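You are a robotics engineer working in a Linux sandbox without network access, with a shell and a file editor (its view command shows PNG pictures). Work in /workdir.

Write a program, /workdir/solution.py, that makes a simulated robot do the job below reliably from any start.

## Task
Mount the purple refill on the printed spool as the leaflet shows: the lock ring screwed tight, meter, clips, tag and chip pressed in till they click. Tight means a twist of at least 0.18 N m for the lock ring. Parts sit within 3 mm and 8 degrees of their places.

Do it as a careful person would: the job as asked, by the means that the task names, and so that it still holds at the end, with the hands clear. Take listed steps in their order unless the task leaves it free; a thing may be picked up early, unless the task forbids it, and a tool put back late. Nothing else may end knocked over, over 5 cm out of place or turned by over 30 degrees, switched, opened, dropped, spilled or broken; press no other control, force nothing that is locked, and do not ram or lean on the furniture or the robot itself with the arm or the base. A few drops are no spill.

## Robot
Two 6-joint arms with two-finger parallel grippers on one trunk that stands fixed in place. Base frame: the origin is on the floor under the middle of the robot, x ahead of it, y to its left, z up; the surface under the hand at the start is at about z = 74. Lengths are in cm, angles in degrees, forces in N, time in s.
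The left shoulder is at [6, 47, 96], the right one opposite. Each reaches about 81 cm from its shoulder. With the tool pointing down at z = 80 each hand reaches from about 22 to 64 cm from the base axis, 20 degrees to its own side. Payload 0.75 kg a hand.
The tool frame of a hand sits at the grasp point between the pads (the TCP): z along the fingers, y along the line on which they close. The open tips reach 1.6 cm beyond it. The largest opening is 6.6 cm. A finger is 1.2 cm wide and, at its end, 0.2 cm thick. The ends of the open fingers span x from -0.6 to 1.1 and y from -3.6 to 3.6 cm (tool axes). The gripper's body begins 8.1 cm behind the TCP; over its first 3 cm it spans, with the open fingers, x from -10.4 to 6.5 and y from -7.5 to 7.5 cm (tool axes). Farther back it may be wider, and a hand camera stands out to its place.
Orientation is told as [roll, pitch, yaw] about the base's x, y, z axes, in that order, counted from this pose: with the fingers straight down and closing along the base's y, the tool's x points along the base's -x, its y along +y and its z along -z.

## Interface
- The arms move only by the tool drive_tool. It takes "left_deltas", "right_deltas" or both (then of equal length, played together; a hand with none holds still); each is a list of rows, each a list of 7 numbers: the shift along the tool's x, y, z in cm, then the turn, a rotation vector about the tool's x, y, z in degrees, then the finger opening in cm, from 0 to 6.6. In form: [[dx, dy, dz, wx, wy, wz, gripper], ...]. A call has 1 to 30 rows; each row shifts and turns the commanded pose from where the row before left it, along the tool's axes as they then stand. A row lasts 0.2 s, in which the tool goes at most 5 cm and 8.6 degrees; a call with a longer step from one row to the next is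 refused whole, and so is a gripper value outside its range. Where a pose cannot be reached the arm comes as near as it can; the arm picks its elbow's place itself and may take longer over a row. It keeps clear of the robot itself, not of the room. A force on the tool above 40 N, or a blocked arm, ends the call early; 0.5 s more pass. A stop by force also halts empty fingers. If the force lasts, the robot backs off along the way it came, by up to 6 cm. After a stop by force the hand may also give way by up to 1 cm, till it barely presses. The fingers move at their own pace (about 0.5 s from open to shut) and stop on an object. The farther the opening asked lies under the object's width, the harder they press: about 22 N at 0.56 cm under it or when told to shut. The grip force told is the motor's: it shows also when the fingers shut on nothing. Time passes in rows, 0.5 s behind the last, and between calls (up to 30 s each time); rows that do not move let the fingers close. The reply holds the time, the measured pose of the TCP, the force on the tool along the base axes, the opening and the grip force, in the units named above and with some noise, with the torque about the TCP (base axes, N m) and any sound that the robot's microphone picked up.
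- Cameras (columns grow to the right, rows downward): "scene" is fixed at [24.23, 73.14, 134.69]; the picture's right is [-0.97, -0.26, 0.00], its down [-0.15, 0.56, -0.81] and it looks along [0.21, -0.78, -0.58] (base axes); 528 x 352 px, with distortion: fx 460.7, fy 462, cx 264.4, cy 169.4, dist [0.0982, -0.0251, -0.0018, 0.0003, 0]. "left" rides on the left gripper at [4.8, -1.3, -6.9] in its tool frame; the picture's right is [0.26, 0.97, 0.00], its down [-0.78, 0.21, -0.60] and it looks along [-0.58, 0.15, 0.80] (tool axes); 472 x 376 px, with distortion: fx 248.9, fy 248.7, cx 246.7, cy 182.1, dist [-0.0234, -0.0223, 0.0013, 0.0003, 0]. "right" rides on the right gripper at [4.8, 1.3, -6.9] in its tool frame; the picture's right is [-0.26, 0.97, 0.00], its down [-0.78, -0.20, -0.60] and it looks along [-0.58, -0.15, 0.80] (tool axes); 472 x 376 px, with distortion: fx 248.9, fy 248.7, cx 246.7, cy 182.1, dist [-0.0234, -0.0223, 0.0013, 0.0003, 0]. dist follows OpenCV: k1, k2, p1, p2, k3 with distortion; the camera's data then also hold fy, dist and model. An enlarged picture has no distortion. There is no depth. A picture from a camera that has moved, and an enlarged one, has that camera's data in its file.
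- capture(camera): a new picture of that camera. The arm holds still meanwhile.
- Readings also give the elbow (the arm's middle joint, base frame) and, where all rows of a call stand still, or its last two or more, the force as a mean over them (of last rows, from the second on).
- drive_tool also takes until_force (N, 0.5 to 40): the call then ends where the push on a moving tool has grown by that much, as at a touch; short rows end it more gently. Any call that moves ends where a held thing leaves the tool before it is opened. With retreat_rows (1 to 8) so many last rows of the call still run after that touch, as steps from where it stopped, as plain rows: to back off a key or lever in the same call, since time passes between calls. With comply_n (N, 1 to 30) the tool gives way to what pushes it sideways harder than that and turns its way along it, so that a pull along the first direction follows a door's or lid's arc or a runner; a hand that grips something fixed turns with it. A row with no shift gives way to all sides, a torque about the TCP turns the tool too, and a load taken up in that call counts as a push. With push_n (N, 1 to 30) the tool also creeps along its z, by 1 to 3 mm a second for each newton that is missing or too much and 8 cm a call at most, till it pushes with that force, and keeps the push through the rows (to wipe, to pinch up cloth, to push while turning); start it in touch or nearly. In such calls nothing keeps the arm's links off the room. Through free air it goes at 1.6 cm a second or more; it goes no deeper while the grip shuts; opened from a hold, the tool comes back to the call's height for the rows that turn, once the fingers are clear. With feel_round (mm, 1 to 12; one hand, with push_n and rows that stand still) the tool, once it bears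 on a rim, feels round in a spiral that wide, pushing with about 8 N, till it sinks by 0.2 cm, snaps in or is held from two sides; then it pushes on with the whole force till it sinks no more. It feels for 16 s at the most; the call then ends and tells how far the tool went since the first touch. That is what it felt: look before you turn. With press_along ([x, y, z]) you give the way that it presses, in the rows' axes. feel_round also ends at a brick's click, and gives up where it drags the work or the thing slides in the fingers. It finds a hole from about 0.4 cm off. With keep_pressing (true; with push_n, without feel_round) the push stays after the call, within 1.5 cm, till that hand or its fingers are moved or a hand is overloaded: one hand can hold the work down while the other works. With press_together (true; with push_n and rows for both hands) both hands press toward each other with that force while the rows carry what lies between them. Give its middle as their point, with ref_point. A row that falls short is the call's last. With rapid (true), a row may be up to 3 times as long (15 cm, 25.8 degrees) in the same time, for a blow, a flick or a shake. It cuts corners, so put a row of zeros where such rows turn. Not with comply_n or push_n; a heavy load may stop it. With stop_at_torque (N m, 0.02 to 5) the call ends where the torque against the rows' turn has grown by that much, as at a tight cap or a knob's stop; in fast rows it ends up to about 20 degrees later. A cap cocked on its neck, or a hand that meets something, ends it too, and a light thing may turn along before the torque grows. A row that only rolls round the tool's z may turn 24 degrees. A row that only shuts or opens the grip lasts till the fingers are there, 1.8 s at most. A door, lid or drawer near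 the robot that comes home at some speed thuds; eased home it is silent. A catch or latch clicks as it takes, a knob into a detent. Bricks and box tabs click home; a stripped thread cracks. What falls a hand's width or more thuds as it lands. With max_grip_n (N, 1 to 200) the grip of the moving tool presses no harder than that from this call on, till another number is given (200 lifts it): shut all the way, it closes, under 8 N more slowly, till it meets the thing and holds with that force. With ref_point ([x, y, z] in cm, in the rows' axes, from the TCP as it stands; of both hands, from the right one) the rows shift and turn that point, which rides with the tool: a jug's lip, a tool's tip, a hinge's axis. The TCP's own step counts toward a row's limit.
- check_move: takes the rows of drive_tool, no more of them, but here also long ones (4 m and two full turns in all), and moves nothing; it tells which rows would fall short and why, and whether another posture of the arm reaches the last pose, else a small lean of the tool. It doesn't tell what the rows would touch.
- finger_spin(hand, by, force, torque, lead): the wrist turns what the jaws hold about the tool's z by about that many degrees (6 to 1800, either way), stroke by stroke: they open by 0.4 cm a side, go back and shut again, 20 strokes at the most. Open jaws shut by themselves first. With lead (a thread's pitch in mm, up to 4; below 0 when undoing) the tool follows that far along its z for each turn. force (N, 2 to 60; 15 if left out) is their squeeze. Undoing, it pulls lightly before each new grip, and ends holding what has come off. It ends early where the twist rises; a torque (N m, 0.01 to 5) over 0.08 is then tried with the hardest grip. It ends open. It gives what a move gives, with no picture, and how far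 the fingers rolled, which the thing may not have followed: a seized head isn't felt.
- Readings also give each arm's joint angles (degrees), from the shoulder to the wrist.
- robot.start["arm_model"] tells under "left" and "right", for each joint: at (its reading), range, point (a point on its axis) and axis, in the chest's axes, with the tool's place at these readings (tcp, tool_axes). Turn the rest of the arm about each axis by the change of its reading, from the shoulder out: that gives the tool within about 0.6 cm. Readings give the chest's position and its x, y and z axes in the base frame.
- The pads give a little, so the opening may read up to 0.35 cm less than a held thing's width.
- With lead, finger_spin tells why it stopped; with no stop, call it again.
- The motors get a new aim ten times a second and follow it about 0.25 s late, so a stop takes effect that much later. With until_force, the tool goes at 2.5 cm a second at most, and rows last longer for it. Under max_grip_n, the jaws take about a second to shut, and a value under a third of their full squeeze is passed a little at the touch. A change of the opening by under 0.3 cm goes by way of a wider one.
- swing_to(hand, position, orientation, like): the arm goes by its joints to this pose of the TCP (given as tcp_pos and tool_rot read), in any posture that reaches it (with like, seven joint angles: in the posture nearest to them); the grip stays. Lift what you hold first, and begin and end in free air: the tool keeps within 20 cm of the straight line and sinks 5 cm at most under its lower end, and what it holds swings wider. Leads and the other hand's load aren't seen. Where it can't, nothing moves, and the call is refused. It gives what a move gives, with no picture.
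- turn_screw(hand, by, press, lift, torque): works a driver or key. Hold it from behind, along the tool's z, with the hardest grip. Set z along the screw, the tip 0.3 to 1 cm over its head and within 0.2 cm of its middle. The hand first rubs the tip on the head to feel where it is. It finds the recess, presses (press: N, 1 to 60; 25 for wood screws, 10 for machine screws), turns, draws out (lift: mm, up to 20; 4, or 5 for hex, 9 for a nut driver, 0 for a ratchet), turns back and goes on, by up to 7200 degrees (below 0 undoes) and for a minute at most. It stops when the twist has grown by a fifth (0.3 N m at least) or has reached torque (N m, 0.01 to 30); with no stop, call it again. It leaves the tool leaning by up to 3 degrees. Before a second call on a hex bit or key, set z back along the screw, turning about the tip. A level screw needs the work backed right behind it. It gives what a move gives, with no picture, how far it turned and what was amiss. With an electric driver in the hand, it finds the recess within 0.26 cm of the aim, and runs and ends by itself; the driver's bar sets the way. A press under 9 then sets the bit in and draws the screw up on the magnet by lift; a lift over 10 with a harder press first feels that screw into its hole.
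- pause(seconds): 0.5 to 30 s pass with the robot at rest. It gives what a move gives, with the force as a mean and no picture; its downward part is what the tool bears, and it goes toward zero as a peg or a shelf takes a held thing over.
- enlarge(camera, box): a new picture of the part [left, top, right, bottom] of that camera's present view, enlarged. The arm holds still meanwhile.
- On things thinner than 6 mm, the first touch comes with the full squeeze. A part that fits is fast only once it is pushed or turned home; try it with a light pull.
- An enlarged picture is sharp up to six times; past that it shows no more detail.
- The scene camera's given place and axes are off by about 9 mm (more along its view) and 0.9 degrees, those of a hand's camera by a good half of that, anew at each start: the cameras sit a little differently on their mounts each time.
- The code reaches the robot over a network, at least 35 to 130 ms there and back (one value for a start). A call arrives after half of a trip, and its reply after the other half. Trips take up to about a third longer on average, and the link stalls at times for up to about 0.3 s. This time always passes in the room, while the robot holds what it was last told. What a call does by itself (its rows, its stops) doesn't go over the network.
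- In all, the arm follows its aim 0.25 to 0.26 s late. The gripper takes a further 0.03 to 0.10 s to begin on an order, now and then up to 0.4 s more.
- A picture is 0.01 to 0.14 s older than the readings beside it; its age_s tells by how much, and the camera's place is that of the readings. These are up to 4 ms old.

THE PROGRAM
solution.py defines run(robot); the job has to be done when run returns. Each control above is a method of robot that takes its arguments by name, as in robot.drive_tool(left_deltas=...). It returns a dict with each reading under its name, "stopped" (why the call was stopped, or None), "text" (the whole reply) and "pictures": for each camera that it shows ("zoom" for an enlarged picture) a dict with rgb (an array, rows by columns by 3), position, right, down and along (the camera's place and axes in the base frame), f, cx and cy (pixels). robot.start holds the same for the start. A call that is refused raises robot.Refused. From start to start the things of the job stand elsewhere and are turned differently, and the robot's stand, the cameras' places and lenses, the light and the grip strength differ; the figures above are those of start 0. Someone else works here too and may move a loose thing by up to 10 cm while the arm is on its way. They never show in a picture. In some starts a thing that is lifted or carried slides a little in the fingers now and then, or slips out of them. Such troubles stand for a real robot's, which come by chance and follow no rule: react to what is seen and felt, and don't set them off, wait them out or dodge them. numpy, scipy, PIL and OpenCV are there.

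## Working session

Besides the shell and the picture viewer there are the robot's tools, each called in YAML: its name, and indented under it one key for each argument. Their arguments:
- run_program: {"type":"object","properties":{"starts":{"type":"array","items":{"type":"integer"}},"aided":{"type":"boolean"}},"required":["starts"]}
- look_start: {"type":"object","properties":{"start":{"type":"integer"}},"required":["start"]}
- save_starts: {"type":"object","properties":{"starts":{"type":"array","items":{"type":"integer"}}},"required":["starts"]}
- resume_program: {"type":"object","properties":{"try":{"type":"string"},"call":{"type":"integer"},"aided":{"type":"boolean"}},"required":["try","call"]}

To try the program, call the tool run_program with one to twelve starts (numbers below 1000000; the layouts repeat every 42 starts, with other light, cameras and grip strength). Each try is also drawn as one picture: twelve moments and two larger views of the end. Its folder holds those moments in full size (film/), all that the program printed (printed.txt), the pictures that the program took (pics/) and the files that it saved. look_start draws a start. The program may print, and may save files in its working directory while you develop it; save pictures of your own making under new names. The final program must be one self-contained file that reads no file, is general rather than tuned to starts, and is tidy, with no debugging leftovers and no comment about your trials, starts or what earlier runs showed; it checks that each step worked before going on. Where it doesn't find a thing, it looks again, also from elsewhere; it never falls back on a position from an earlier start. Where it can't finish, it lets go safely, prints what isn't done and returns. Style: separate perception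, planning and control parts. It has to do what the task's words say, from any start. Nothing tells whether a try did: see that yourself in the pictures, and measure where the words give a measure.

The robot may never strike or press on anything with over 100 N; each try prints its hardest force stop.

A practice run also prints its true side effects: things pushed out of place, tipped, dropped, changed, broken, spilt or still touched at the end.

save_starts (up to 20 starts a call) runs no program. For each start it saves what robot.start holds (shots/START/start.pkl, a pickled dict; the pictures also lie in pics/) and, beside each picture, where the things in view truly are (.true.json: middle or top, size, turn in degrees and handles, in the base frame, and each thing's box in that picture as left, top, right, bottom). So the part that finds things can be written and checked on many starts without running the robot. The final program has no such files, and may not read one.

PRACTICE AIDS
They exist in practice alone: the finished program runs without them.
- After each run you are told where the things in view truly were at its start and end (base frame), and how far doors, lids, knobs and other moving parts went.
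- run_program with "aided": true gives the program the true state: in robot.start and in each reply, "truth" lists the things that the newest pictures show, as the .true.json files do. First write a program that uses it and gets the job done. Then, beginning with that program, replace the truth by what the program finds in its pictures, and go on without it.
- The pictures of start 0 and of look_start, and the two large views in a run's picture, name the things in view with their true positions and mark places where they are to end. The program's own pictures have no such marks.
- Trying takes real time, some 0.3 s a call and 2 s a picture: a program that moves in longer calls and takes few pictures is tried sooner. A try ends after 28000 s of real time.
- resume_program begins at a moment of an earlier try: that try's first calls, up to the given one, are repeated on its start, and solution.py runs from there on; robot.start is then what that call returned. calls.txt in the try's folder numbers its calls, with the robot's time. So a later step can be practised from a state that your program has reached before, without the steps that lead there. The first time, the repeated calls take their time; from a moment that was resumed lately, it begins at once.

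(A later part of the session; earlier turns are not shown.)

```bash
cd /workdir && cat src/30_calibration.py src/40_planning.py src/50_arm.py src/70_handling.py
```

```text
# ======================================================================
# Perception: calibrating joints and hand cameras from what the cameras see.
# ======================================================================

def fit_mount(arm, picture):
    """Where the camera sits on the hand, from a picture of the fingertips, and how well that fits."""
    picture.fingers, shape = (), fingertips(picture.opening)
    tips, _ = search(picture, shape, arm.true_tool(picture.joints) @ shift(*TIP), 1.2, scales=np.arange(0.84, 1.17, 0.02))
    tips, support = refine([picture], shape, tips, [0.3, 0.3, 0.3, 0.3, 0.3, 0.6], (0.15, 0.08, 0.04, 0.03, 0.03))
    return shift(*TIP) @ inverse(tips) @ picture.camera, support


class Calibration:
    """Joint offsets and camera mounts under which all sightings of the level plates agree."""

    ARM_SPREAD = np.r_[np.radians([1, 1, 1, 2.5, 2.5, 2.5]), [0.08] * 3, [0.6] * 3, np.radians([0.5] * 3)]
    SIGHTING_SPREAD = np.r_[0.04, 0.04, 0.04, np.radians([0.2, 0.2, 0.12])]
    MOUNT_SPREAD = np.r_[0.01, 0.01, 0.02, np.radians([0.5, 0.5, 0.2])]

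    def __init__(self, arms):
        self.arms, self.table = arms, 74.0
        self.sightings, self.mounts, self.landmarks = [], [], {}

    def add_mount(self, arm, mount):
        self.mounts.append((arm, mount))

    def add_sighting(self, picture, landmark, place):
        self.sightings.append((picture.arm, picture.joints, landmark, inverse(picture.camera) @ place))
        self.landmarks.setdefault(landmark, np.r_[place[:2, 3], yaw_of(place)])

    def place_of(self, landmark):
        x, y, yaw = self.landmarks[landmark]
        return upright(x, y, self.table, yaw)

    def solve(self):
        values = np.concatenate([arm.corrections for arm in self.arms] + [[self.table], *self.landmarks.values()])
        for tolerance in (np.inf, np.inf, 6, 4, 3):
            misfit = self._misfit(values)
            slopes = np.transpose([self._misfit(values + 1e-4 * unit) - misfit for unit in np.eye(len(values))]) / 1e-4
            weights = 1 / np.sqrt(1 + (misfit / tolerance) ** 2)
            values = values - np.linalg.lstsq(slopes * weights[:, None], misfit * weights, rcond=None)[0]
        self._misfit(values)

    def _misfit(self, values):
        misfit = []
        for arm in self.arms:
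            arm.correct(values[:15])
            misfit.append(values[:15] / self.ARM_SPREAD)
            values = values[15:]
        self.table = values[0]
        self.landmarks = dict(zip(self.landmarks, values[1:].reshape(-1, 3)))
        misfit.append([(self.table - 74.0) / 0.1])
        for arm, mount in self.mounts:
            misfit.append(to_twist(shift(*-TIP) @ arm.mount @ inverse(mount) @ shift(*TIP)) / self.MOUNT_SPREAD)
        for arm, joints, landmark, seen in self.sightings:
            place = arm.true_tool(joints) @ arm.mount @ seen
            misfit.append(difference(place, self.place_of(landmark)) / self.SIGHTING_SPREAD)
        return np.concatenate(misfit)


# ======================================================================
# Planning: which hand takes a part how, where it is set down, and on what way.
# ======================================================================

def hand_points(opening, camera):
    """Points on the outside of the hand, in the tool's frame: (fingers, body and camera)."""
    fingers = [[x, side * (opening / 2 + y), TIP[2] - back]
               for back in (0, 0.8, 1.6, 2.5, 3.5, 5, 7) for side in (-1, 1)
               for x, y in ((-0.3 - 0.35 * back, 0.1 * back), (0.7 + 0.23 * back, 0.15 + 0.36 * back),
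                            (-0.3 - 0.1 * back, 0.15 + 0.36 * back), (0.7 + 0.23 * back, 0))]
    body = [[x, y, -8.1] for x in np.linspace(-10.4, 6.5, 7) for y in np.linspace(-7.5, 7.5, 6)]
    body += [[x, y, z] for x in (-10.4, 6.5) for y in (-7.5, 0, 7.5) for z in (-11, -16)]
    lens = apply(camera, [[x, y, z] for x in (-2, 0, 2) for y in (-2, 2) for z in (0, -2.3)])
    return np.array(fingers), np.r_[body, lens]


def moved_points(poses, points):
    return np.einsum("nij,mj->nmi", poses[:, :3, :3], points) + poses[:, None, :3, 3]


def strain(arm, tools):
    """How awkward these tool poses are for the arm: 0 for easy, infinite for out of reach."""
    wrist = tools[:, :3, 3] - Chain.WRIST * tools[:, :3, 2] - arm.chain.shoulder
    span = np.linalg.norm(wrist, axis=1)
    azimuth = np.arctan2(wrist[:, 1], wrist[:, 0])
    slope = np.arcsin(wrist[:, 2] / span) - np.arccos(np.clip(span / FULL_SPAN, 0, 1))
    forearm = np.c_[np.cos(slope) * np.cos(azimuth), np.cos(slope) * np.sin(azimuth), np.sin(slope)]
    hinge = np.cross(forearm, tools[:, :3, 2])
    hinge /= np.linalg.norm(hinge, axis=1)[:, None]
    bend = np.degrees(np.arccos((forearm * tools[:, :3, 2]).sum(1)))
    roll = np.degrees(np.arccos(np.clip((hinge * tools[:, :3, 1]).sum(1), -1, 1)))
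    level = hinge[:, 1] * np.cos(azimuth) - hinge[:, 0] * np.sin(azimuth)
    possible = (span < FULL_SPAN - 1.6) & (span > 22) & (bend > 25) & (bend < 116) & (roll < 163) & (level > 0.3)
    return np.where(possible, (np.maximum(span - 52, 0) / 4) ** 2 + (roll / 150) ** 4, np.inf)


class Layout:
    """What is known of the table: the parts, the free mat and the leaflet."""

    def __init__(self):
        self.table, self.things = 74.0, []
        self.mat = None
        self.leaflet = None

    def clearance(self, points, without=()):
        """The distance from each point to the nearest part, the leaflet or the robot's trunk."""
        distance = np.minimum(points[..., 0] - TRUNK_FRONT, self.leaflet[3] - points @ self.leaflet[:3])
        for thing in self.things:
            if thing not in without:
                local = apply(inverse(thing.place), points)
                radius = np.hypot(local[..., 0], local[..., 1])
                for _, outer, _, top in thing.part.body:
                    distance = np.minimum(distance, np.maximum(radius - outer, local[..., 2] - top))
        return distance

    def crowding(self, arm, tools, opening, held=None):
        """How near the hand comes to things at these poses: 0 for well clear, infinite for touching."""
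        fingers, body = (moved_points(tools, points) for points in hand_points(opening, arm.mount))
        room = np.minimum(self.clearance(body).min(1), body[..., 2].min(1) - self.table) - 0.5
        room = np.minimum(room, 4 * self.clearance(fingers, [held]).min(1))
        return np.where(room > 0.2, (np.maximum(2 - room, 0)) ** 2, np.inf)

    def free_spots(self, radius, without):
        """Spots on the mat with this much room around them, and how much room there is to spare."""
        spots, room = self.mat
        for thing in self.things:
            if thing not in without:
                room = np.minimum(room, np.hypot(*(spots - thing.place[:2, 3]).T) - thing.part.radius)
        return spots[room > radius], room[room > radius] - radius


def opening_for(grip):
    return min(grip.width + 1.3, WIDE_OPEN)


def grasp_pose(part, grip, heading, tilt):
    """The tool's pose in the part's frame; a tilted finger keeps its lower corner at the grip's height."""
    forward = min(part.height - grip.height, 1.2) / 2 * np.tan(np.radians(tilt))
    tips = shift(forward, grip.offset, grip.height + 0.5 * abs(np.sin(np.radians(tilt))))
    return turn("z", heading) @ tips @ tool_down(0, tilt) @ shift(*-TIP)


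@dataclass
class Transfer:
    """One hand's way of taking a thing and bringing it to a place."""
    arm: "Arm"
    grip: Grip
    grasp: np.ndarray
    goal: np.ndarray
    final: bool = True


class Planner:
    """Weighs all grasps of one thing, for both hands."""

    TILTS = (0, 10, -10, 18, -18, 26, -26, 33, -33, 40)
    RELAY_COST = 5.0

    def __init__(self, layout, arms, thing):
        self.layout, self.arms, self.thing = layout, arms, thing
        part = thing.part
        choices = [(grip, heading, tilt) for grip in part.grips for heading in grip.headings for tilt in self.TILTS]
        self.grips = [grip for grip, _, _ in choices]
        self.tilts = np.array([tilt for _, _, tilt in choices])
        self.grasps = np.array([grasp_pose(part, *choice) for choice in choices])
        self.picking = {arm: self.cost(arm, thing.place) + (self.tilts / 18) ** 2 + (self.tilts < 0) * 0.3 for arm in arms}

    def reaching(self, arm, place):
        tools = place @ self.grasps
        return np.maximum(strain(arm, tools), 0.5 * strain(arm, shift(z=7) @ tools))

    def cost(self, arm, place):
        cost = self.reaching(arm, place)
        for grip in self.thing.part.grips:
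            chosen = np.isfinite(cost) & [other is grip for other in self.grips]
            if chosen.any():
                cost[chosen] += self.layout.crowding(arm, place @ self.grasps[chosen], opening_for(grip), self.thing)
        return cost

    def placing(self, arm, goals, steepest):
        """For each grasp the cost of the easiest of these goals, and which that is."""
        costs = np.array([self.cost(arm, goal) for goal in goals])
        return np.where(np.abs(self.tilts) <= steepest, costs.min(0) + (self.tilts / 18) ** 2, np.inf), costs.argmin(0)

    def plan(self, goals, steepest):
        """The next transfer toward one of the goals: straight there, or to a spot where it is taken anew."""
        placing = {arm: self.placing(arm, goals, steepest) for arm in self.arms}
        best, least = None, np.inf
        for arm, (cost, which) in placing.items():
            cost = cost + self.picking[arm]
            if cost.min() < least:
                k, least = cost.argmin(), cost.min()
                best = Transfer(arm, self.grips[k], self.grasps[k], goals[which[k]])
        if least > self.RELAY_COST:
            relay, cost = self.relay({arm: cost for arm, (cost, _) in placing.items()})
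            if cost + self.RELAY_COST < least:
                return relay
        return best

    def relay(self, placing):
        """The best transfer to a free spot from which a hand can go on at these costs, and the cost of both."""
        spots, room = self.layout.free_spots(self.thing.part.radius + 1.2, [self.thing])
        places = [(upright(*spot, self.layout.table, yaw), np.maximum(2.5 - spare, 0))
                  for spot, spare in zip(spots, room) if not (spot % 3).any()
                  for yaw in range(0, int(self.thing.part.symmetry) or 1, 45)]

        def both_legs(place, weigh):
            costs = {arm: weigh(arm, place) for arm in self.arms}
            first = min(((self.picking[arm] + costs[arm], arm) for arm in self.arms), key=lambda leg: leg[0].min())
            second = min((placing[arm] + costs[arm] + (self.tilts / 18) ** 2).min() for arm in self.arms)
            k = first[0].argmin()
            return Transfer(first[1], self.grips[k], self.grasps[k], place, False), first[0][k] + second

        places.sort(key=lambda entry: both_legs(entry[0], self.reaching)[1] + entry[1])
        options = [(*both_legs(place, self.cost), narrow) for place, narrow in places[:60]]
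        return min(((relay, cost + narrow) for relay, cost, narrow in options), key=lambda o: o[1], default=(None, np.inf))


def way(layout, arm, goal, held=None):
    """Tool poses that lead to the goal with hand and load clear of things: up, across and down."""
    start = arm.tool
    fingers, body = hand_points(arm.grip, arm.mount)
    points = np.r_[fingers, body]
    if held:
        part = held.part
        rim = np.r_[arc(part.radius, 0, count=16)[:, :3], arc(part.radius / 2, 0, count=8)[:, :3], [[0, 0, 0]]]
        points = np.r_[points, apply(inverse(start) @ held.place, rim)]
    best, most = None, -np.inf
    for back in (0, 5, 10):
        for rise in np.arange(0, 15, 1.5):
            level = min(start[2, 3], goal[2, 3]) + rise
            ends = [shift(z=max(level - end[2, 3], 0)) @ end for end in (start, goal)]
            if back:
                ends = [ends[0], *(shift(x=-back * (end[0, 3] > 45)) @ end for end in ends), ends[1]]
            path = np.concatenate([arm.between(a, b, 9) for a, b in zip(ends, ends[1:])])
            swept = moved_points(path, points)
            room = min(layout.clearance(swept, [held]).min(), swept[..., 2].min() - layout.table)
            if room > most:
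                best, most = ends, room
            if room > 1.4:
                return [*ends, goal]
    return [*best, goal]


# ======================================================================
# Control: one arm with its hand and camera.
# ======================================================================

class Arm:
    """Drives the true tool pose, which is the read one with the calibration's corrections."""

    DEAD_BAND = np.radians([0.12, 0.55, 0.3, 0, 0, 0])
    NOTICEABLE = np.radians([0.04, 0.12, 0.15, 0.1, 0.1, 0.1])

    def __init__(self, robot, hand):
        self.robot, self.hand = robot, hand
        self.chain = Chain(robot.start, hand)
        self.lens = robot.start["pictures"][hand]
        self.told_mount = inverse(self.chain.rest_tool) @ camera_pose(self.lens)
        self.correct(np.zeros(15))
        self.joints, self.aim, self.lag = self.chain.rest.copy(), self.chain.rest.copy(), np.zeros(6)
        self.grip = WIDE_OPEN
        self.read(robot.start)

    def correct(self, corrections):
        """Take on joint offsets (6), a shift of the fingers (3) and a twist of the camera's mount (6)."""
        self.corrections = np.array(corrections)
        self.offsets, self.finger_shift = corrections[:6], shift(*corrections[6:9])
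        self.mount = self.told_mount @ from_twist(corrections[9:])

    def true_tool(self, joints):
        return self.chain.forward(joints + self.offsets) @ self.finger_shift

    def joints_for(self, tool):
        return self.chain.posture(tool @ inverse(self.finger_shift)) - self.offsets

    @property
    def tool(self):
        return self.true_tool(self.joints)

    def read(self, reply):
        roll, pitch, yaw = reply[f"{self.hand}_tool_rot"]
        told = upright(*reply[f"{self.hand}_tcp_pos"], yaw) @ turn("y", pitch) @ turn("x", roll) @ turn("y", 180)
        self.joints = self.chain.solve(told, np.radians(reply[f"{self.hand}_joint angles"])[Chain.JOINTS])
        self.opening = reply[f"{self.hand}_opening"]
        self.force = np.array(reply[f"{self.hand}_ft_force"])
        self.torque = np.array(reply[f"{self.hand}_torque"])
        self.reply = reply

    def drive(self, rows, **options):
        """Play rows of six numbers with the present grip; returns why they were stopped, if they were."""
        for first in range(0, len(rows), 30):
            deltas = [[*map(float, row), float(self.grip)] for row in rows[first:first + 30]]
            self.read(self.robot.drive_tool(**{f"{self.hand}_deltas": deltas}, **options))
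            if self.reply["stopped"]:
                break
        return self.reply["stopped"]

    def rows(self, first, last, pace):
        """Rows that lead the commanded pose from one joint aim to another."""
        def steps(count):
            path = self.chain.path(first, last, count)
            return np.array([to_twist(inverse(a) @ b) for a, b in zip(path, path[1:])]) * np.r_[1, 1, 1, [180 / np.pi] * 3]

        shifts, turns = np.linalg.norm(steps(8).reshape(8, 2, 3), axis=2).max(0) * 8
        return steps(int(max(shifts / pace, turns / min(7.5, 2.5 * pace + 1))) + 1)

    def between(self, start, end, count):
        return self.chain.path(self.joints_for(start), self.joints_for(end), count, start, end)

    def move(self, goal, pace=4.0, eager=1.0, **options):
        """One move toward the goal. It first takes up this share of the slack that friction leaves in the joints."""
        change = self.joints_for(goal) - self.joints
        slack = np.clip(np.abs(change) / self.NOTICEABLE, 0, 1) * (np.sign(change) * self.DEAD_BAND - self.lag)
        taut = self.aim + eager * slack
        return self.steer([taut, taut + change] if eager else [taut + change], pace, **options)

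    def steer(self, aims, pace=4.0, **options):
        """Lead the command through these joint aims, keeping track of what friction holds back."""
        before, rows = self.joints, [self.rows(a, b, pace) for a, b in zip([self.aim, *aims], aims)]
        stopped = self.drive(np.concatenate(rows), **options)
        moved = self.joints - before
        lag = np.clip(self.lag + aims[-1] - self.aim - moved, -self.DEAD_BAND, self.DEAD_BAND)
        self.lag = np.where(np.abs(moved) > np.radians(0.15), np.sign(moved) * self.DEAD_BAND, lag)
        self.aim = self.joints + self.lag if stopped else aims[-1]
        return stopped

    def feel_round(self, width, push):
        """Let the robot feel downward for a hole."""
        down = [float(value) for value in -self.tool[2, :3]]
        stopped = self.drive(np.zeros((2, 6)), push_n=push, feel_round=width, press_along=down)
        self.aim, self.lag = self.joints, np.zeros(6)
        return stopped

    def trim(self, point, step):
        """Shift a point near the fingers sideways and turn it (x, y, yaw) by the wrist, whose joints hardly stick."""
        tool, jacobian = self.chain.forward(self.joints + self.offsets, True)
        sideways = (jacobian[:3] + np.cross(jacobian[3:].T, point - tool[:3, 3]).T)[:2]
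        self.steer([self.aim + np.r_[0, 0, 0, np.linalg.solve(np.r_[sideways, jacobian[5:]][:, 3:], step)]], 0.5)

    def lean(self, force, rest, pace=0.3):
        """Press straight down with this force, by aiming past the resting aim as far as the joints give."""
        give = self.chain.give(self.joints, [0, 0, -force])
        return self.steer([rest + give], pace)

    def set_grip(self, opening, **options):
        self.grip = opening
        self.drive([np.zeros(6)], **options)

    def photograph(self, point=None, radius=None):
        """An enlarged picture of the ball of this radius around a point, or else of the whole view."""
        height, width = self.lens["rgb"].shape[:2]
        half = middle = np.array([width, height]) / 2
        if point is not None:
            x, y, depth = apply(inverse(self.tool @ self.mount), point)
            slant = 1 + (x * x + y * y) / depth ** 2
            half = half * np.clip(self.lens["f"] * radius * slant / depth / half[1], 1 / 6, 1)
            middle = np.array([x, y]) / depth * self.lens["f"] + [self.lens["cx"], self.lens["cy"]]
            middle = np.clip(middle, half, np.array([width, height]) - half)
        box = [float(value) for value in np.r_[middle - half, middle + half]]
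        return Picture(self.robot.enlarge(camera=self.hand, box=box)["pictures"]["zoom"], self)

    def sight(self, rise=17):
        """The camera's frame on the hand, turned so that its z axis passes above the fingers."""
        return self.mount @ turn("x", rise)

    def viewpoint(self, point, distance, axes):
        """The tool pose with these axes that has the point in sight at this distance."""
        return pose(axes[:3, :3], point - axes[:3, :3] @ apply(self.sight(), [0, 0, distance]))

    def aimed(self, tool, point):
        """The tool pose turned on the spot, as little as needed, to have the point in sight."""
        for _ in range(6):
            sight = tool @ self.sight()
            way = point - sight[:3, 3]
            tool = displaced(tool, np.r_[0, 0, 0, np.cross(sight[:3, 2], way / np.linalg.norm(way))])
        return tool


# ======================================================================
# Control: taking, carrying and fitting one part, guided by the hand's camera.
# ======================================================================

class Trouble(Exception):
    """Something did not go as planned."""


def trust(part, across, height, lean, yaw):
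    """How far a fit may move a part from its guess; a round part keeps its yaw."""
    return [across, across, height, lean, lean, yaw if part.symmetry else 0.01]


class Handler:
    """What one hand does with the parts."""

    def __init__(self, arm, layout):
        self.arm, self.layout = arm, layout
        self.held, self.hold = None, None

    def travel(self, goal):
        """Go to a tool pose over the things on the table."""
        if self.held:
            self.held.place = self.arm.tool @ self.hold
        for tool in way(self.layout, self.arm, goal, self.held)[:-1]:
            if np.abs(difference(tool, self.arm.tool) * Chain.LEVER).max() > 0.8 and tool is not goal:
                self.go(tool)
        self.go(goal)

    def go(self, tool, pace=4.0, **options):
        stopped = self.arm.move(tool, pace, **options)
        if self.held:
            self.held.place = self.arm.tool @ self.hold
        if stopped:
            raise Trouble(stopped)

    def locate(self, thing, reach):
        """Correct a thing's place from a picture; it may be this far from where it was thought to be."""
        part = thing.part
        picture = self.arm.photograph(thing.middle, part.radius + reach + 0.3)
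        picture.behind([other for other in self.layout.things if other is not thing])
        guess = thing.place
        if reach > 0.3:
            for span in (reach, 0.3):
                yaws = np.arange(-10, 11, 5) if part.symmetry else (0,)
                found, score = search(picture, part, guess, span, yaws)
                top = picture.ground(picture.project(apply(found, [0, 0, part.height])), guess[2, 3] + part.height)
                guess = upright(*top[:2], guess[2, 3], yaw_of(found))
        spread = trust(part, 0.5, 0.2, 0.5, 5) if reach > 0.3 else trust(part, 0.15, 0.05, 0.2, 0.7)
        place, support = refine([picture], part, guess, spread)
        note("locate", part.name, picture, part, place, thing.place, support)
        if support < 0.45:
            return False
        thing.place = place
        return True

    def check_hold(self, across=0.15, lean=3):
        """Correct the held part's pose in the hand from a picture."""
        thing, part = self.held, self.held.part
        thing.place = self.arm.tool @ self.hold
        picture = self.arm.photograph(thing.middle, part.radius + 0.8)
        place, support = refine([picture], part, thing.place, trust(part, across, across, lean, 3))
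        note("hold", part.name, picture, part, place, thing.place, support)
        if support > 0.45:
            thing.place, self.hold = place, inverse(self.arm.tool) @ place
        return support > 0.45

    def settle(self, tool, point, tolerance=0.07):
        """Bring a point that rides with the tool exactly over where it would be at this tool pose."""
        arm = self.arm
        for _ in range(3):
            now = apply(arm.tool, point)
            step = np.r_[(apply(tool, point) - now)[:2], difference(tool, arm.tool)[5]]
            note("settle", step)
            if np.hypot(*step[:2]) < tolerance and abs(step[2]) < np.radians(0.8):
                break
            arm.trim(now, 0.8 * step)

    def take(self, thing, grip, grasp):
        arm, part = self.arm, thing.part
        arm.grip, rim = opening_for(grip), part.height - grip.height
        self.travel(arm.viewpoint(thing.middle, 15 + part.radius, thing.place @ grasp))
        if not self.locate(thing, 3.5):
            raise Trouble(f"the {part.name} is not where it was")
        self.go(thing.place @ grasp @ shift(z=-rim - 1.2), 2.0)
        if not self.locate(thing, 0.6):
            raise Trouble(f"the {part.name} is not where it was")
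        self.descend(thing.place @ grasp, TIP)
        note("grasp", difference(arm.tool, thing.place @ grasp))
        arm.set_grip(0)
        note("opening", arm.opening, grip.width)
        if not -0.5 < arm.opening - grip.width < 0.3:
            raise Trouble(f"the {part.name} is not in the fingers")
        hold = inverse(arm.tool) @ thing.place
        hold[1, 3] = inverse(grasp)[1, 3]
        self.held, self.hold = thing, hold
        self.check_hold(0.1, 0.5)
        self.go(shift(z=2) @ arm.tool, 1.0)
        self.check_hold()

    def height_over(self, target, seat):
        return (inverse(target.place @ seat) @ self.arm.tool @ self.hold)[2, 3]

    def descend(self, goal, point, tolerance=0.12):
        """Come down to a tool pose without overshooting it."""
        for eager in (0.5, 0, 0, 0):
            self.go(goal, 0.6, eager=eager)
            if self.arm.tool[2, 3] < goal[2, 3] + tolerance:
                break
        self.settle(goal, point)

    def align(self, target, seat, height):
        """Bring the held part to this height over its seat on the target, and exactly in line with it."""
        for extra in (0.8, 0):
            self.check_hold()
            if not self.locate(target, 0.3):
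                note("target unseen")
            goal = target.place @ shift(z=height + extra) @ seat @ inverse(self.hold)
            self.descend(goal, self.hold[:3, 3], 0.3 + extra)
            note("align", difference(self.arm.tool, goal))

    def release(self, opening):
        self.arm.set_grip(opening)
        self.held = None

    def inspect(self, thing, distance=22):
        """Look at a thing from a good viewpoint."""
        arm = self.arm
        heading = np.degrees(np.arctan2(*(thing.middle - arm.chain.shoulder)[1::-1]))
        self.travel(arm.viewpoint(thing.middle, distance, tool_down(heading)))
        return self.locate(thing, 1.5)

    def lower(self, target, seat, heights):
        """Lower the held part over its seat through these heights; returns the height it got to."""
        for height in heights:
            goal = target.place @ shift(z=height) @ seat @ inverse(self.hold)
            self.go(goal, 0.3, eager=0)
            miss = difference(self.arm.tool, goal)
            note("lower", height, np.r_[miss[:3], np.degrees(miss[3:])], self.arm.force)
            if miss[2] > 0.45:
                break
        return height + miss[2]
```

```bash
cd /workdir && cat dev/dev.py dev/lib.py dev/x11.py dev/x8.py dev/x9.py dev/x10.py dev/x7.py dev/p1.py
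```

```text
# ---------------------------------------------------------------- dev helpers
import pickle, time
np.set_printoptions(precision=2, suppress=True, linewidth=170)
NAMES = dict(hub='spool hub', coil='refill coil', flange='spool flange', pod='desiccant pod', ring='lock ring',
             meter='humidity meter', clip='filament clip', tag='material tag', chip='colour chip')
class Log:
    """wraps the robot, records all calls"""
    def __init__(s, robot):
        s.r = robot; s.start = robot.start; s.Refused = robot.Refused; s.log = [('start', {}, robot.start)]; s.verbose = False
    def __getattr__(s, name):
        def call(**k):
            r = getattr(s.r, name)(**k); s.log.append((name, k, r))
            extra = [l for l in r.get('text', '').split('\n') if l and not l.startswith(('time_s', 'left', 'right', 'chest', 'taken', 'truth')) and 'times; it has' not in l]
            extra += [l for l in r.get('text', '').split('\n') if 'out of reach' in l]
            if extra: print(f'   #{len(s.log)-1} {name}', extra)
            return r
        return call
    def save(s): pickle.dump(s.log, open('log.pkl', 'wb'))
    def truths(s, part):
        for _, _, r in s.log[::-1]:
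            t = [t for t in r.get('truth', []) if t['name'] == NAMES[part]]
            if t: return t
        return []
    def truth(s, part, k=0):
        t = s.truths(part)[k]; return upright(*t['centre'][:2], t['foot_top_z'][0], t['yaw'])
    def n(s): return len(s.log) - 1
def fmt(T):
    U = T if T[2, 2] > 0 else T @ turn('y', 180)
    return '(%.2f %.2f %.2f yaw %.1f lean %.1f)' % (*T[:3, 3], yaw_of(U), lean_of(U))
def err(a, b):
    d = difference(a, b); return np.r_[d[:3], np.degrees(d[3:])]
def outward(arm, p):
    d = np.asarray(p)[:2] - arm.chain.shoulder[:2]; return np.degrees(np.arctan2(d[1], d[0]))
def reachable(arm, T, margin=2.0):
    if np.linalg.norm(arm.chain.to_wrist(T)) > 60.5 - margin: return False
    q = arm.joints_for(T); return bool(q[4] > .4 and abs(q[3]) < 1.4 and (q > arm.chain.limits[0] + .15).all() and (q < arm.chain.limits[1] - .15).all())
def hop(arm, T, z=92):
    a = arm.tool.copy()
    if a[2, 3] < z - 1: a[2, 3] = z; arm.move(a)
    b = T.copy()
    if b[2, 3] < z - 1:
        b[2, 3] = z; arm.move(b)
    return arm.move(T)
def park(arm):
    s = 1 if arm.hand == 'left' else -1
    hop(arm, shift(28, 36 * s, 100) @ tool_down(-20 * s))
def dev_calibrate(robot, arms):
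    cal = Calibration(arms)
    for arm, part, model in ((arms[1], 'flange', FLANGE), (arms[0], 'hub', HUB)):
        W = robot.truth(part); c = W[:3, 3] + [0, 0, 1.5]; h0 = outward(arm, c)
        for k, (r, az, z, dh) in enumerate([(40, 0, 104, 0), (50, -12, 92, 50), (54, 0, 90, 100), (50, 12, 92, -50), (40, 16, 94, -30), (30, 0, 102, 0), (40, -16, 94, 30)]):
            pos = arm.chain.shoulder[:2] + r * np.array([np.cos(np.radians(h0 + az)), np.sin(np.radians(h0 + az))])
            T = arm.aimed(shift(*pos, z) @ tool_down(h0 + dh), c)
            if not reachable(arm, T) or T[0, 3] > 54: print('skip', k, T[:3, 3], np.degrees(arm.joints_for(T))); continue
            arm.grip = 3.0 if k % 2 else 6.6
            hop(arm, T, 88)
            if k < 4:
                p = arm.photograph(apply(arm.tool, TIP), arm.opening / 2 + 1); M, sup = fit_mount(arm, p)
                print('mount', round(sup, 2), err(M, arm.told_mount))
                if sup > .6: cal.add_mount(arm, M)
            p = arm.photograph(c, 9.5)
            G, sc = search(p, model, W, 2.5, (-6, -3, 0, 3, 6), (.95, .98, 1, 1.02, 1.05))
            X, sup = refine([p], model, G, [1, 1, 1, 5, 5, 5])
            print(part, k, round(sc, 2), round(sup, 2), err(X, W))
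            if sup > .5: cal.add_sighting(p, part, X)
        arm.grip = 6.6; park(arm)
    cal.solve()
    for arm in arms: print(arm.hand, np.degrees(arm.corrections[:6]), arm.corrections[6:12], np.degrees(arm.corrections[12:]))
    print('resid', np.array([err(a.true_tool(q) @ a.mount @ X, cal.place_of(l)) for a, q, l, X in cal.sightings]).std(0).round(3).tolist(), cal.table)
    for k in cal.landmarks: print(k, err(cal.place_of(k), robot.truth(k)))
    return cal
ROBOT = None
def note(tag, *a):
    n = ROBOT.n() if ROBOT else -1
    if tag in ('locate', 'hold'):
        name, p, part, X, G, sup = a
        print(f'#{n} {tag} {name} sup {sup:.2f} moved', err(X, G), 'z %.2f' % X[2, 3])
        if ROBOT: cv2.imwrite(f'o{n:03d}_{tag}_{name}.jpg', overlay(p, part, X))
    elif tag == "settle": 0 and print(f'#{n}   settle', np.r_[a[0][:2], np.degrees(a[0][2])])
    elif tag in ('align', 'grasp'): print(f'#{n} {tag}', np.r_[a[0][:3], np.degrees(a[0][3:])])
    else: print(f'#{n}', tag, *a)
def overlay(p, model, X, sc=1.5):
    im = cv2.resize(p.rgb.astype(np.uint8)[..., ::-1].copy(), None, fx=sc, fy=sc, interpolation=cv2.INTER_CUBIC)
    if model:
      for j, (c, _, px, _) in enumerate(edges_in_view(p, model, inverse(p.camera) @ X)):
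        for u in px: cv2.circle(im, tuple(int(v) for v in ((u + .5) * sc - .5) * 16), 14, [(0, 0, 255), (0, 255, 255), (255, 255, 0), (255, 0, 255)][j % 4], -1, cv2.LINE_AA, 4)
    return im
PARTS = {NAMES[p.name]: p for p in (HUB, COIL, FLANGE, RING, POD, METER, CLIP, TAG, CHIP)}
def truth_layout(T):
    L = Layout()
    for t in T:
        if t['name'] in PARTS: L.things.append(Thing(PARTS[t['name']], upright(*t['centre'][:2], 74, t['yaw'] + 15 * (t['name'] == 'lock ring'))))
    px, py = ([t['centre'][:2] for t in T if t['name'] == 'blue pulley'] + [(45, 45)])[0]
    g = np.array([(x, y) for x in range(15, 76) for y in range(-35, 60)], float)
    room = np.minimum.reduce([g[:, 0] - (px - 18), px + 21 - g[:, 0], g[:, 1] - (py - 60), py - 2 - g[:, 1]]); L.mat = (g[room > 0], room[room > 0])
    L.leaflet = np.array([.93, 0, -.36, .93 * (px + 23) - .36 * 74]); return L
def dump(obj, name):
    class P(pickle.Pickler):
        def persistent_id(s, o):
            if isinstance(o, Part): return ('part', o.name)
            if isinstance(o, Log): return ('robot',)
            if type(o).__name__ in ('Arm', 'Handler', 'Layout', 'Thing', 'Chain', 'Calibration', 'Job', 'Spool'):
                k = id(o)
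                if k not in s.ids: s.ids[k] = o; s.todo.append(o)
                return ('obj', type(o).__name__, k)
    with open(name, 'wb') as f:
        p = P(f); p.ids = {}; p.todo = []; p.dump(obj)
        while p.todo:
            o = p.todo.pop(); p.dump((id(o), o.__dict__))
def undump(name, robot):
    objs = {}
    class U(pickle.Unpickler):
        def persistent_load(s, k):
            if k[0] == 'part': return globals()[k[1].upper()]
            if k[0] == 'robot': return robot
            if k[2] not in objs: objs[k[2]] = object.__new__(globals()[k[1]])
            return objs[k[2]]
    with open(name, 'rb') as f:
        u = U(f); obj = u.load()
        try:
            while 1:
                k, d = u.load(); objs[k].__dict__.update(d)
        except EOFError: pass
    return obj
import sys, traceback, os
def quiet():
    sys.stdout = open('notes.txt', 'w', buffering=1)
def show(arm, tag): note(tag, fmt(arm.tool), 'F', arm.force, 'open', arm.opening)
def dev_run(robot, body):
    global ROBOT
    ROBOT = robot = Log(robot); out = sys.stdout; quiet()
    try: body(robot)
    except Exception:
        traceback.print_exc(file=sys.stdout); print(traceback.format_exc()[-300:], file=out)
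    finally:
        robot.save(); sys.stdout = out
def bring(L, arms, H, thing, target, seats, hover, steep):
    """dev: plan, relay if needed, take and hover"""
    for _ in range(3):
        goals = [target.place @ s for s in seats]
        t0 = time.time(); tr = Planner(L, arms, thing).plan(goals, steep)
        h = H[tr.arm]; arm = tr.arm; print(thing.part.name, arm.hand, tr.final, fmt(thing.place @ tr.grasp), fmt(tr.goal @ tr.grasp), 'plan %.1fs' % (time.time() - t0))
        other = arms[1 - arms.index(arm)]
        if abs(other.tool[1, 3]) < 30: park(other)
        if tr.final:
            seat = inverse(target.place) @ tr.goal
            h.inspect(target)
        h.take(thing, tr.grip, tr.grasp); show(arm, 'lifted')
        if tr.final:
            h.travel(target.place @ shift(z=hover + 1) @ seat @ inverse(h.hold)); show(arm, 'over')
            return h, arm, seat
        h.travel(shift(z=1) @ tr.goal @ inverse(h.hold)); h.go(shift(z=-.1) @ tr.goal @ inverse(h.hold), .3)
        h.release(opening_for(tr.grip)); h.go(shift(z=thing.part.height + 3) @ arm.tool)
def state(name, obj): dump(obj, f'state_{name}.pkl'); note('STATE', name)
def put_in(h, target, seat, entry, last):
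    arm = h.arm
    h.align(target, seat, entry + .5)
    h.lower(target, seat, [entry - .4]); z = h.lower(target, seat, [entry - .5])
    if z > entry - .25:
        st = arm.feel_round(4, 6); z = h.height_over(target, seat); note('felt', st and st[:70], z)
    if z > entry - .25: return z
    if z > last + .3: z = h.lower(target, seat, list(np.arange(z - .7, last, -.7)) + [last])
    return z
def tr_(robot, *names):
    robot.capture(camera='scene')
    print('   truth', ' | '.join(n + ' ' + ' '.join(str((t['centre'][:2], t['foot_top_z'], t['yaw'], t['tilt'])) for t in robot.truths(n)) for n in names))
def refind(h, flange, L, parts):
    arm = h.arm
    h.travel(arm.viewpoint(flange.middle, 22, tool_down(outward(arm, flange.middle))))
    p = arm.photograph(flange.middle, 9.5)
    G, sc = search(p, FLANGE, flange.place, 2, range(0, 360, 5)); flange.place = upright(*G[:2, 3], flange.place[2, 3], yaw_of(G)); h.locate(flange, 1)
    for t, z in parts: t.place = flange.place @ shift(z=z)
def press_test(h, target, seat, forces=(6, 11, 16, 22)):
    arm = h.arm; rest = arm.aim
    for f in forces:
        arm.lean(f, rest); print('  press', f, 'h %.2f' % h.height_over(target, seat), err(arm.tool @ h.hold, target.place @ seat)[[0, 1, 3, 4, 5]], arm.force)
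        if 'heard' in arm.reply['text']: break
    arm.steer([rest], .3)
import glob,sys
exec(''.join(open(f).read() for f in sorted(glob.glob('/workdir/src/*.py')))+open('/workdir/dev/dev.py').read())
from mont import mont
def load(run): return pickle.load(open(f'/workdir/runs/{run}/log.pkl','rb'))
class Fake:
    def __init__(s,start): s.start=start
def replay(run,cal=True):
    """yields (index, name, args, reply, arms, picture or None)"""
    L=load(run); rb=Fake(L[0][2]); arms={h:Arm(rb,h) for h in HANDS}
    if cal:
        for a,c in zip(arms.values(),pickle.load(open(f'/workdir/runs/{run}/cal.pkl','rb'))): a.correct(c)
    for i,(n,k,r) in enumerate(L):
        p=None
        if 'left_tcp_pos' in r:
            for a in arms.values(): a.read(r)
        if n=='enlarge': p=Picture(r['pictures']['zoom'],arms.get(k['camera']))
        yield i,n,k,r,arms,p
def body(robot):
        arms = [Arm(robot, h) for h in HANDS]
        L = truth_layout(robot.start['truth']); L.things = []
        H = {a: Handler(a, L) for a in arms}; cal = Calibration(arms); shots = []
        park(arms[0]); park(arms[1]); robot.capture(camera='scene')
        plates = [Thing(HUB, robot.truth('hub')), Thing(FLANGE, robot.truth('flange'))]
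        for arm in arms:
            near = min(plates, key=lambda t: np.hypot(*(t.middle - arm.chain.shoulder)[:2])); c = near.place[:3, 3] + [0, 0, 1.5]; h0 = outward(arm, c)
            for k, (r, az, z, dh) in enumerate([(40, 0, 104, 0), (50, -12, 92, 50), (54, 0, 90, 100), (50, 12, 92, -50), (40, 16, 94, -30), (30, 0, 102, 0), (40, -16, 94, 30)]):
                pos = arm.chain.shoulder[:2] + r * np.array([np.cos(np.radians(h0 + az)), np.sin(np.radians(h0 + az))])
                T = arm.aimed(shift(*pos, z) @ tool_down(h0 + dh), c)
                if not reachable(arm, T) or T[0, 3] > 55 or T[0, 3] < 25: print('skip', k, T[:3, 3]); continue
                arm.grip = 3.0 if k % 2 else 6.6
                H[arm].travel(T)
                if k < 4:
                    p = arm.photograph(apply(arm.tool, TIP), arm.opening / 2 + 1); M, sup = fit_mount(arm, p)
                    if sup > .8: cal.add_mount(arm, M); cal.solve() if k == 0 else 0
                    else: print('mount', sup)
                for t in plates:
                    reach = 5 if k == 0 else 3
                    v = apply(inverse(arm.tool @ arm.sight()), t.middle)
                    if abs(v[0] / v[2]) > .7 or abs(v[1] / v[2]) > .3: continue
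                    p = arm.photograph(t.middle, 7 + reach); t0 = time.time()
                    G, sc = search(p, t.part, t.place, reach, range(-12, 13, 3), (.9, .94, .97, 1, 1.03, 1.06, 1.1))
                    X, sup = refine([p], t.part, G, [1, 1, 1, 5, 5, 5])
                    print(robot.n(), t.part.name, k, round(sc, 2), round(sup, 2), err(X, t.place), '%.1fs' % (time.time() - t0))
                    if sup > .6: cal.add_sighting(p, t.part.name, X)
                cal.solve()
                for t in plates:
                    if t.part.name in cal.landmarks: t.place = cal.place_of(t.part.name)
            arm.grip = 6.6
            for x, y, z, tilt in ((30, 36, 102, -10), (46, 36, 100, 0), (45, 13, 100, 0), (30, 10, 102, -10)) if arm.hand == 'left' else ((30, -14, 102, -10), (45, -15, 100, 0)):
                H[arm].travel(shift(x, y, z) @ tool_down(0, tilt)); arm.photograph(); shots.append(robot.n())
            park(arm)
        for arm in arms: print(arm.hand, np.degrees(arm.corrections[:6]), arm.corrections[6:12], np.degrees(arm.corrections[12:]))
        print('resid', np.array([err(a.true_tool(q) @ a.mount @ X, cal.place_of(l)) for a, q, l, X in cal.sightings]).std(0).round(3).tolist(), cal.table)
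        for k in cal.landmarks: print(k, err(cal.place_of(k), robot.truth(k)))
        pickle.dump([a.corrections for a in arms], open('cal.pkl', 'wb')); pickle.dump(shots, open('shots.pkl', 'wb'))
        hub = plates[0]; L.things = [t for t in truth_layout(sum([robot.truths(n) for n in NAMES], [])).things if t.part is not HUB] + [hub]
        state('cal', (arms, L, H))
        if abs(hub.place[0, 3] - 52) + abs(hub.place[1, 3] - 6) < 2:
            sp, room = L.free_spots(7.5, [hub]); d = np.hypot(*(sp - hub.place[:2, 3]).T); s = sp[np.argmin(np.hypot(*(sp - arms[0].chain.shoulder[:2]).T) + 99 * (d < 6))]; print(s)
            tr = Planner(L, arms, hub).plan([upright(*s, 74, y) for y in range(0, 360, 30)], 40); h = H[tr.arm]
            h.take(hub, tr.grip, tr.grasp); h.travel(shift(z=2) @ tr.goal @ inverse(h.hold)); h.descend(tr.goal @ inverse(h.hold), TIP); h.release(6); h.go(shift(z=5) @ h.arm.tool)
def run(robot): dev_run(robot, body)
def body(robot):
        arms, L, H, seat = undump('/workdir/runs/019_start15/state_on.pkl', robot)
        T = {t.part.name: t for t in L.things}
        hub, flange, ring = T['hub'], T['flange'], T['ring']; arm = arms[0]; h = H[arm]
        arm.steer([arm.aim - arm.chain.give(arm.joints, [0, 0, -7])], .3); show(arm, 'eased')
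        out = outward(arm, ring.middle); rest = None
        for stroke in range(6):
            while arm.joints[5] * np.sign(arm.chain.axes[5, 2] * -1) < np.radians(130):
                st = arm.steer([arm.aim + np.radians([0, 0, 0, 0, 0, 30 * np.sign(arm.chain.axes[5, 2] * -1)])], 3)
                print('  J6 %.0f lag %.2f Tz %.2f z %.2f' % (np.degrees(arm.joints[5]), np.degrees(arm.aim[5] - arm.joints[5]), arm.torque[2], arm.tool[2, 3]), arm.force, st or '')
                if arm.torque[2] > .6: break
            arm.steer([arm.aim - arm.chain.give(arm.joints, [0, 0, -3])], .3)
            ring.place = arm.tool @ h.hold; h.release(6.6); h.go(shift(z=3) @ arm.tool, 1)
            h.locate(flange, 1); h.locate(ring, 1); tr_(robot, 'hub', 'ring'); print('ring over flange', ring.place[2, 3] - flange.place[2, 3])
            ring.place = upright(*ring.place[:3, 3], yaw_of(ring.place))
            hd = round(wrap(out + 135 - yaw_of(ring.place)) / 30) * 30
            g = grasp_pose(RING, RING.grips[0], hd, 0) @ shift(x=.2)
            h.go(shift(z=2.5) @ ring.place @ g); h.locate(ring, .6); ring.place = upright(*ring.place[:3, 3], yaw_of(ring.place))
            h.descend(ring.place @ g, np.array([0, 0, 1.6])); note('grasp', difference(arm.tool, ring.place @ g))
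            arm.set_grip(0); h.held = ring; h.hold = inverse(arm.tool) @ ring.place
            arm.lean(4, arm.aim); show(arm, 'gripped')
            state('s%d' % stroke, (arms, L, H))
def run(robot): dev_run(robot, body)
def body(robot):
        arms, L, H = undump('/workdir/runs/020_start15/state_s5.pkl', robot)
        T = {t.part.name: t for t in L.things}
        hub, flange, ring = T['hub'], T['flange'], T['ring']; arm = arms[0]; h = H[arm]
        arm.steer([arm.aim - arm.chain.give(arm.joints, [0, 0, -5])], .3); h.release(6.6); h.go(shift(z=3) @ arm.tool, 1)
        refind(h, flange, L, [(hub, -4.6), (T['coil'], -4.25), (ring, 1.25)])
        state('ring', (arms, L, H))
        pod = T['pod']
        h, arm, seat = bring(L, arms, H, pod, flange, [upright(0, 0, 2.5 - 4.5, y) for y in range(0, 360, 15)], 4.5, 20)
        z = put_in(h, flange, seat, 4.5, .2); print('reached', z); h.check_hold()
        h.release(4.6); h.go(shift(z=4) @ arm.tool, 1); pod.place = flange.place @ shift(z=-4.25); h.locate(flange, 1); tr_(robot, 'hub', 'pod')
        state('pod', (arms, L, H))
        meter = T['meter']
        h, arm, seat = bring(L, arms, H, meter, flange, [upright(0, 0, 2.5, y) for y in (0, 180)], .5, 20)
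        state('meter_over', (arms, L, H, seat))
        h.align(flange, seat, .6); h.lower(flange, seat, [0, -.4, -.8]); tr_(robot, 'meter'); press_test(h, flange, seat); h.check_hold()
        h.release(5.5); h.go(shift(z=4) @ arm.tool, 1); h.locate(flange, 1); h.locate(meter, .6); tr_(robot, 'hub', 'meter')
        state('meter', (arms, L, H))
def run(robot): dev_run(robot, body)
def body(robot):
        arms, L, H = undump('/workdir/runs/021_start15/state_meter.pkl', robot)
        T = {t.part.name: t for t in L.things}; flange = T['flange']
        clips = [t for t in L.things if t.part is CLIP]
        for thing, spot, entry in ((clips[0], (6.26, 0), .53), (clips[1], (-6.26, 0), .53), (T['tag'], (0, -4.6), .4), (T['chip'], (0, 4.6), .4)):
            nm = thing.part.name
            h, arm, seat = bring(L, arms, H, thing, flange, [upright(*spot, .35, y) for y in range(0, 360, thing.part.symmetry)], 1.2, 20)
            state(nm + '_over', (arms, L, H, seat))
            h.align(flange, seat, entry + .5); h.lower(flange, seat, [entry, .1, 0]); h.check_hold(); press_test(h, flange, seat); h.check_hold()
            print('rel', err(thing.place, flange.place @ seat))
            h.release(arm.opening + .8); h.go(shift(z=4) @ arm.tool, 1); h.locate(flange, 1); h.locate(thing, .6); tr_(robot, 'flange', nm)
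            print('rel', to_twist(inverse(flange.place) @ thing.place)[:3])
        park(arm)
        state('all', (arms, L, H))
def run(robot): dev_run(robot, body)
def body(robot):
        arms, L, H, seat = undump('/workdir/runs/016_start15/state_over.pkl', robot)
        T = {t.part.name: t for t in L.things}
        hub, flange, ring = T['hub'], T['flange'], T['ring']; arm = arms[0]; h = H[arm]
        z = put_in(h, hub, seat, 2.5, -.1); print('reached', z)
        h.release(6.6); show(arm, 'released')
        arm.move(shift(z=6) @ arm.tool); flange.place = hub.place @ seat; h.locate(flange, .6); tr_(robot, 'hub', 'flange')
        state('flange', (arms, L, H))
        hub.place = upright(*flange.place[:2, 3], 74, yaw_of(flange.place))
        h, arm, seat = bring(L, arms, H, ring, flange, [upright(0, 0, 1.15, y) for y in range(0, 360, 30)], 2, 0)
        state('over', (arms, L, H, seat))
        h.align(flange, seat, 1.35 + .5)
        for z in (1.1, .8, .5): h.lower(flange, seat, [z])
        h.check_hold(); tr_(robot, 'hub', 'flange', 'ring')
        state('on', (arms, L, H, seat))
        for k in range(5):
            arm.read(robot.finger_spin(hand=arm.hand, by=360, lead=3, torque=.25)); show(arm, 'spun'); tr_(robot, 'hub', 'ring')
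            print(arm.reply['text'].split('\n')[-1], arm.reply['stopped']); arm.photograph(apply(arm.tool, TIP), 5)
def run(robot): dev_run(robot, body)
from lib import *
import json
PARTS={NAMES[p.name]:p for p in (HUB,COIL,FLANGE,RING,POD,METER,CLIP,TAG,CHIP)}
def truth_layout(T):
    L=Layout()
    for t in T:
        if t['name'] in PARTS: L.things.append(Thing(PARTS[t['name']],upright(*t['centre'][:2],74,t['yaw']+15*(t['name']=='lock ring'))))
    px,py=[t['centre'][:2] for t in T if t['name']=='blue pulley'][0]
    g=np.array([(x,y) for x in range(15,76) for y in range(-35,60)],float)
    room=np.minimum.reduce([g[:,0]-(px-18),px+21-g[:,0],g[:,1]-(py-60),py-2-g[:,1]]); L.mat=(g[room>0],room[room>0])
    L.leaflet=np.array([.93,0,-.36,.93*(px+21)-.36*74]); return L
if __name__=='__main__':
  for n in range(20):
    S=pickle.load(open(f'/workdir/shots/{n}/start.pkl','rb')); arms=[Arm(Fake(S),h) for h in HANDS]
    L=truth_layout(json.load(open(f'/workdir/shots/{n}/pics/000_scene.true.json'))['things']); hub=L.things[0]
    sp,room=L.free_spots(7.8,[hub]); d=[np.hypot(*(sp-a.chain.shoulder[:2]).T) for a in arms]
    print(n,len(sp),'hub',hub.place[:2,3],'nearest site L %.1f R %.1f'%(d[0].min(),d[1].min()) if len(sp) else '',sp[d[0].argmin()] if len(sp) else '', ' '.join('%s %.0f/%.0f'%(t.part.name,*[min(c.min(),99) for c in Planner(L,arms,t).picking.values()]) for t in L.things))
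```

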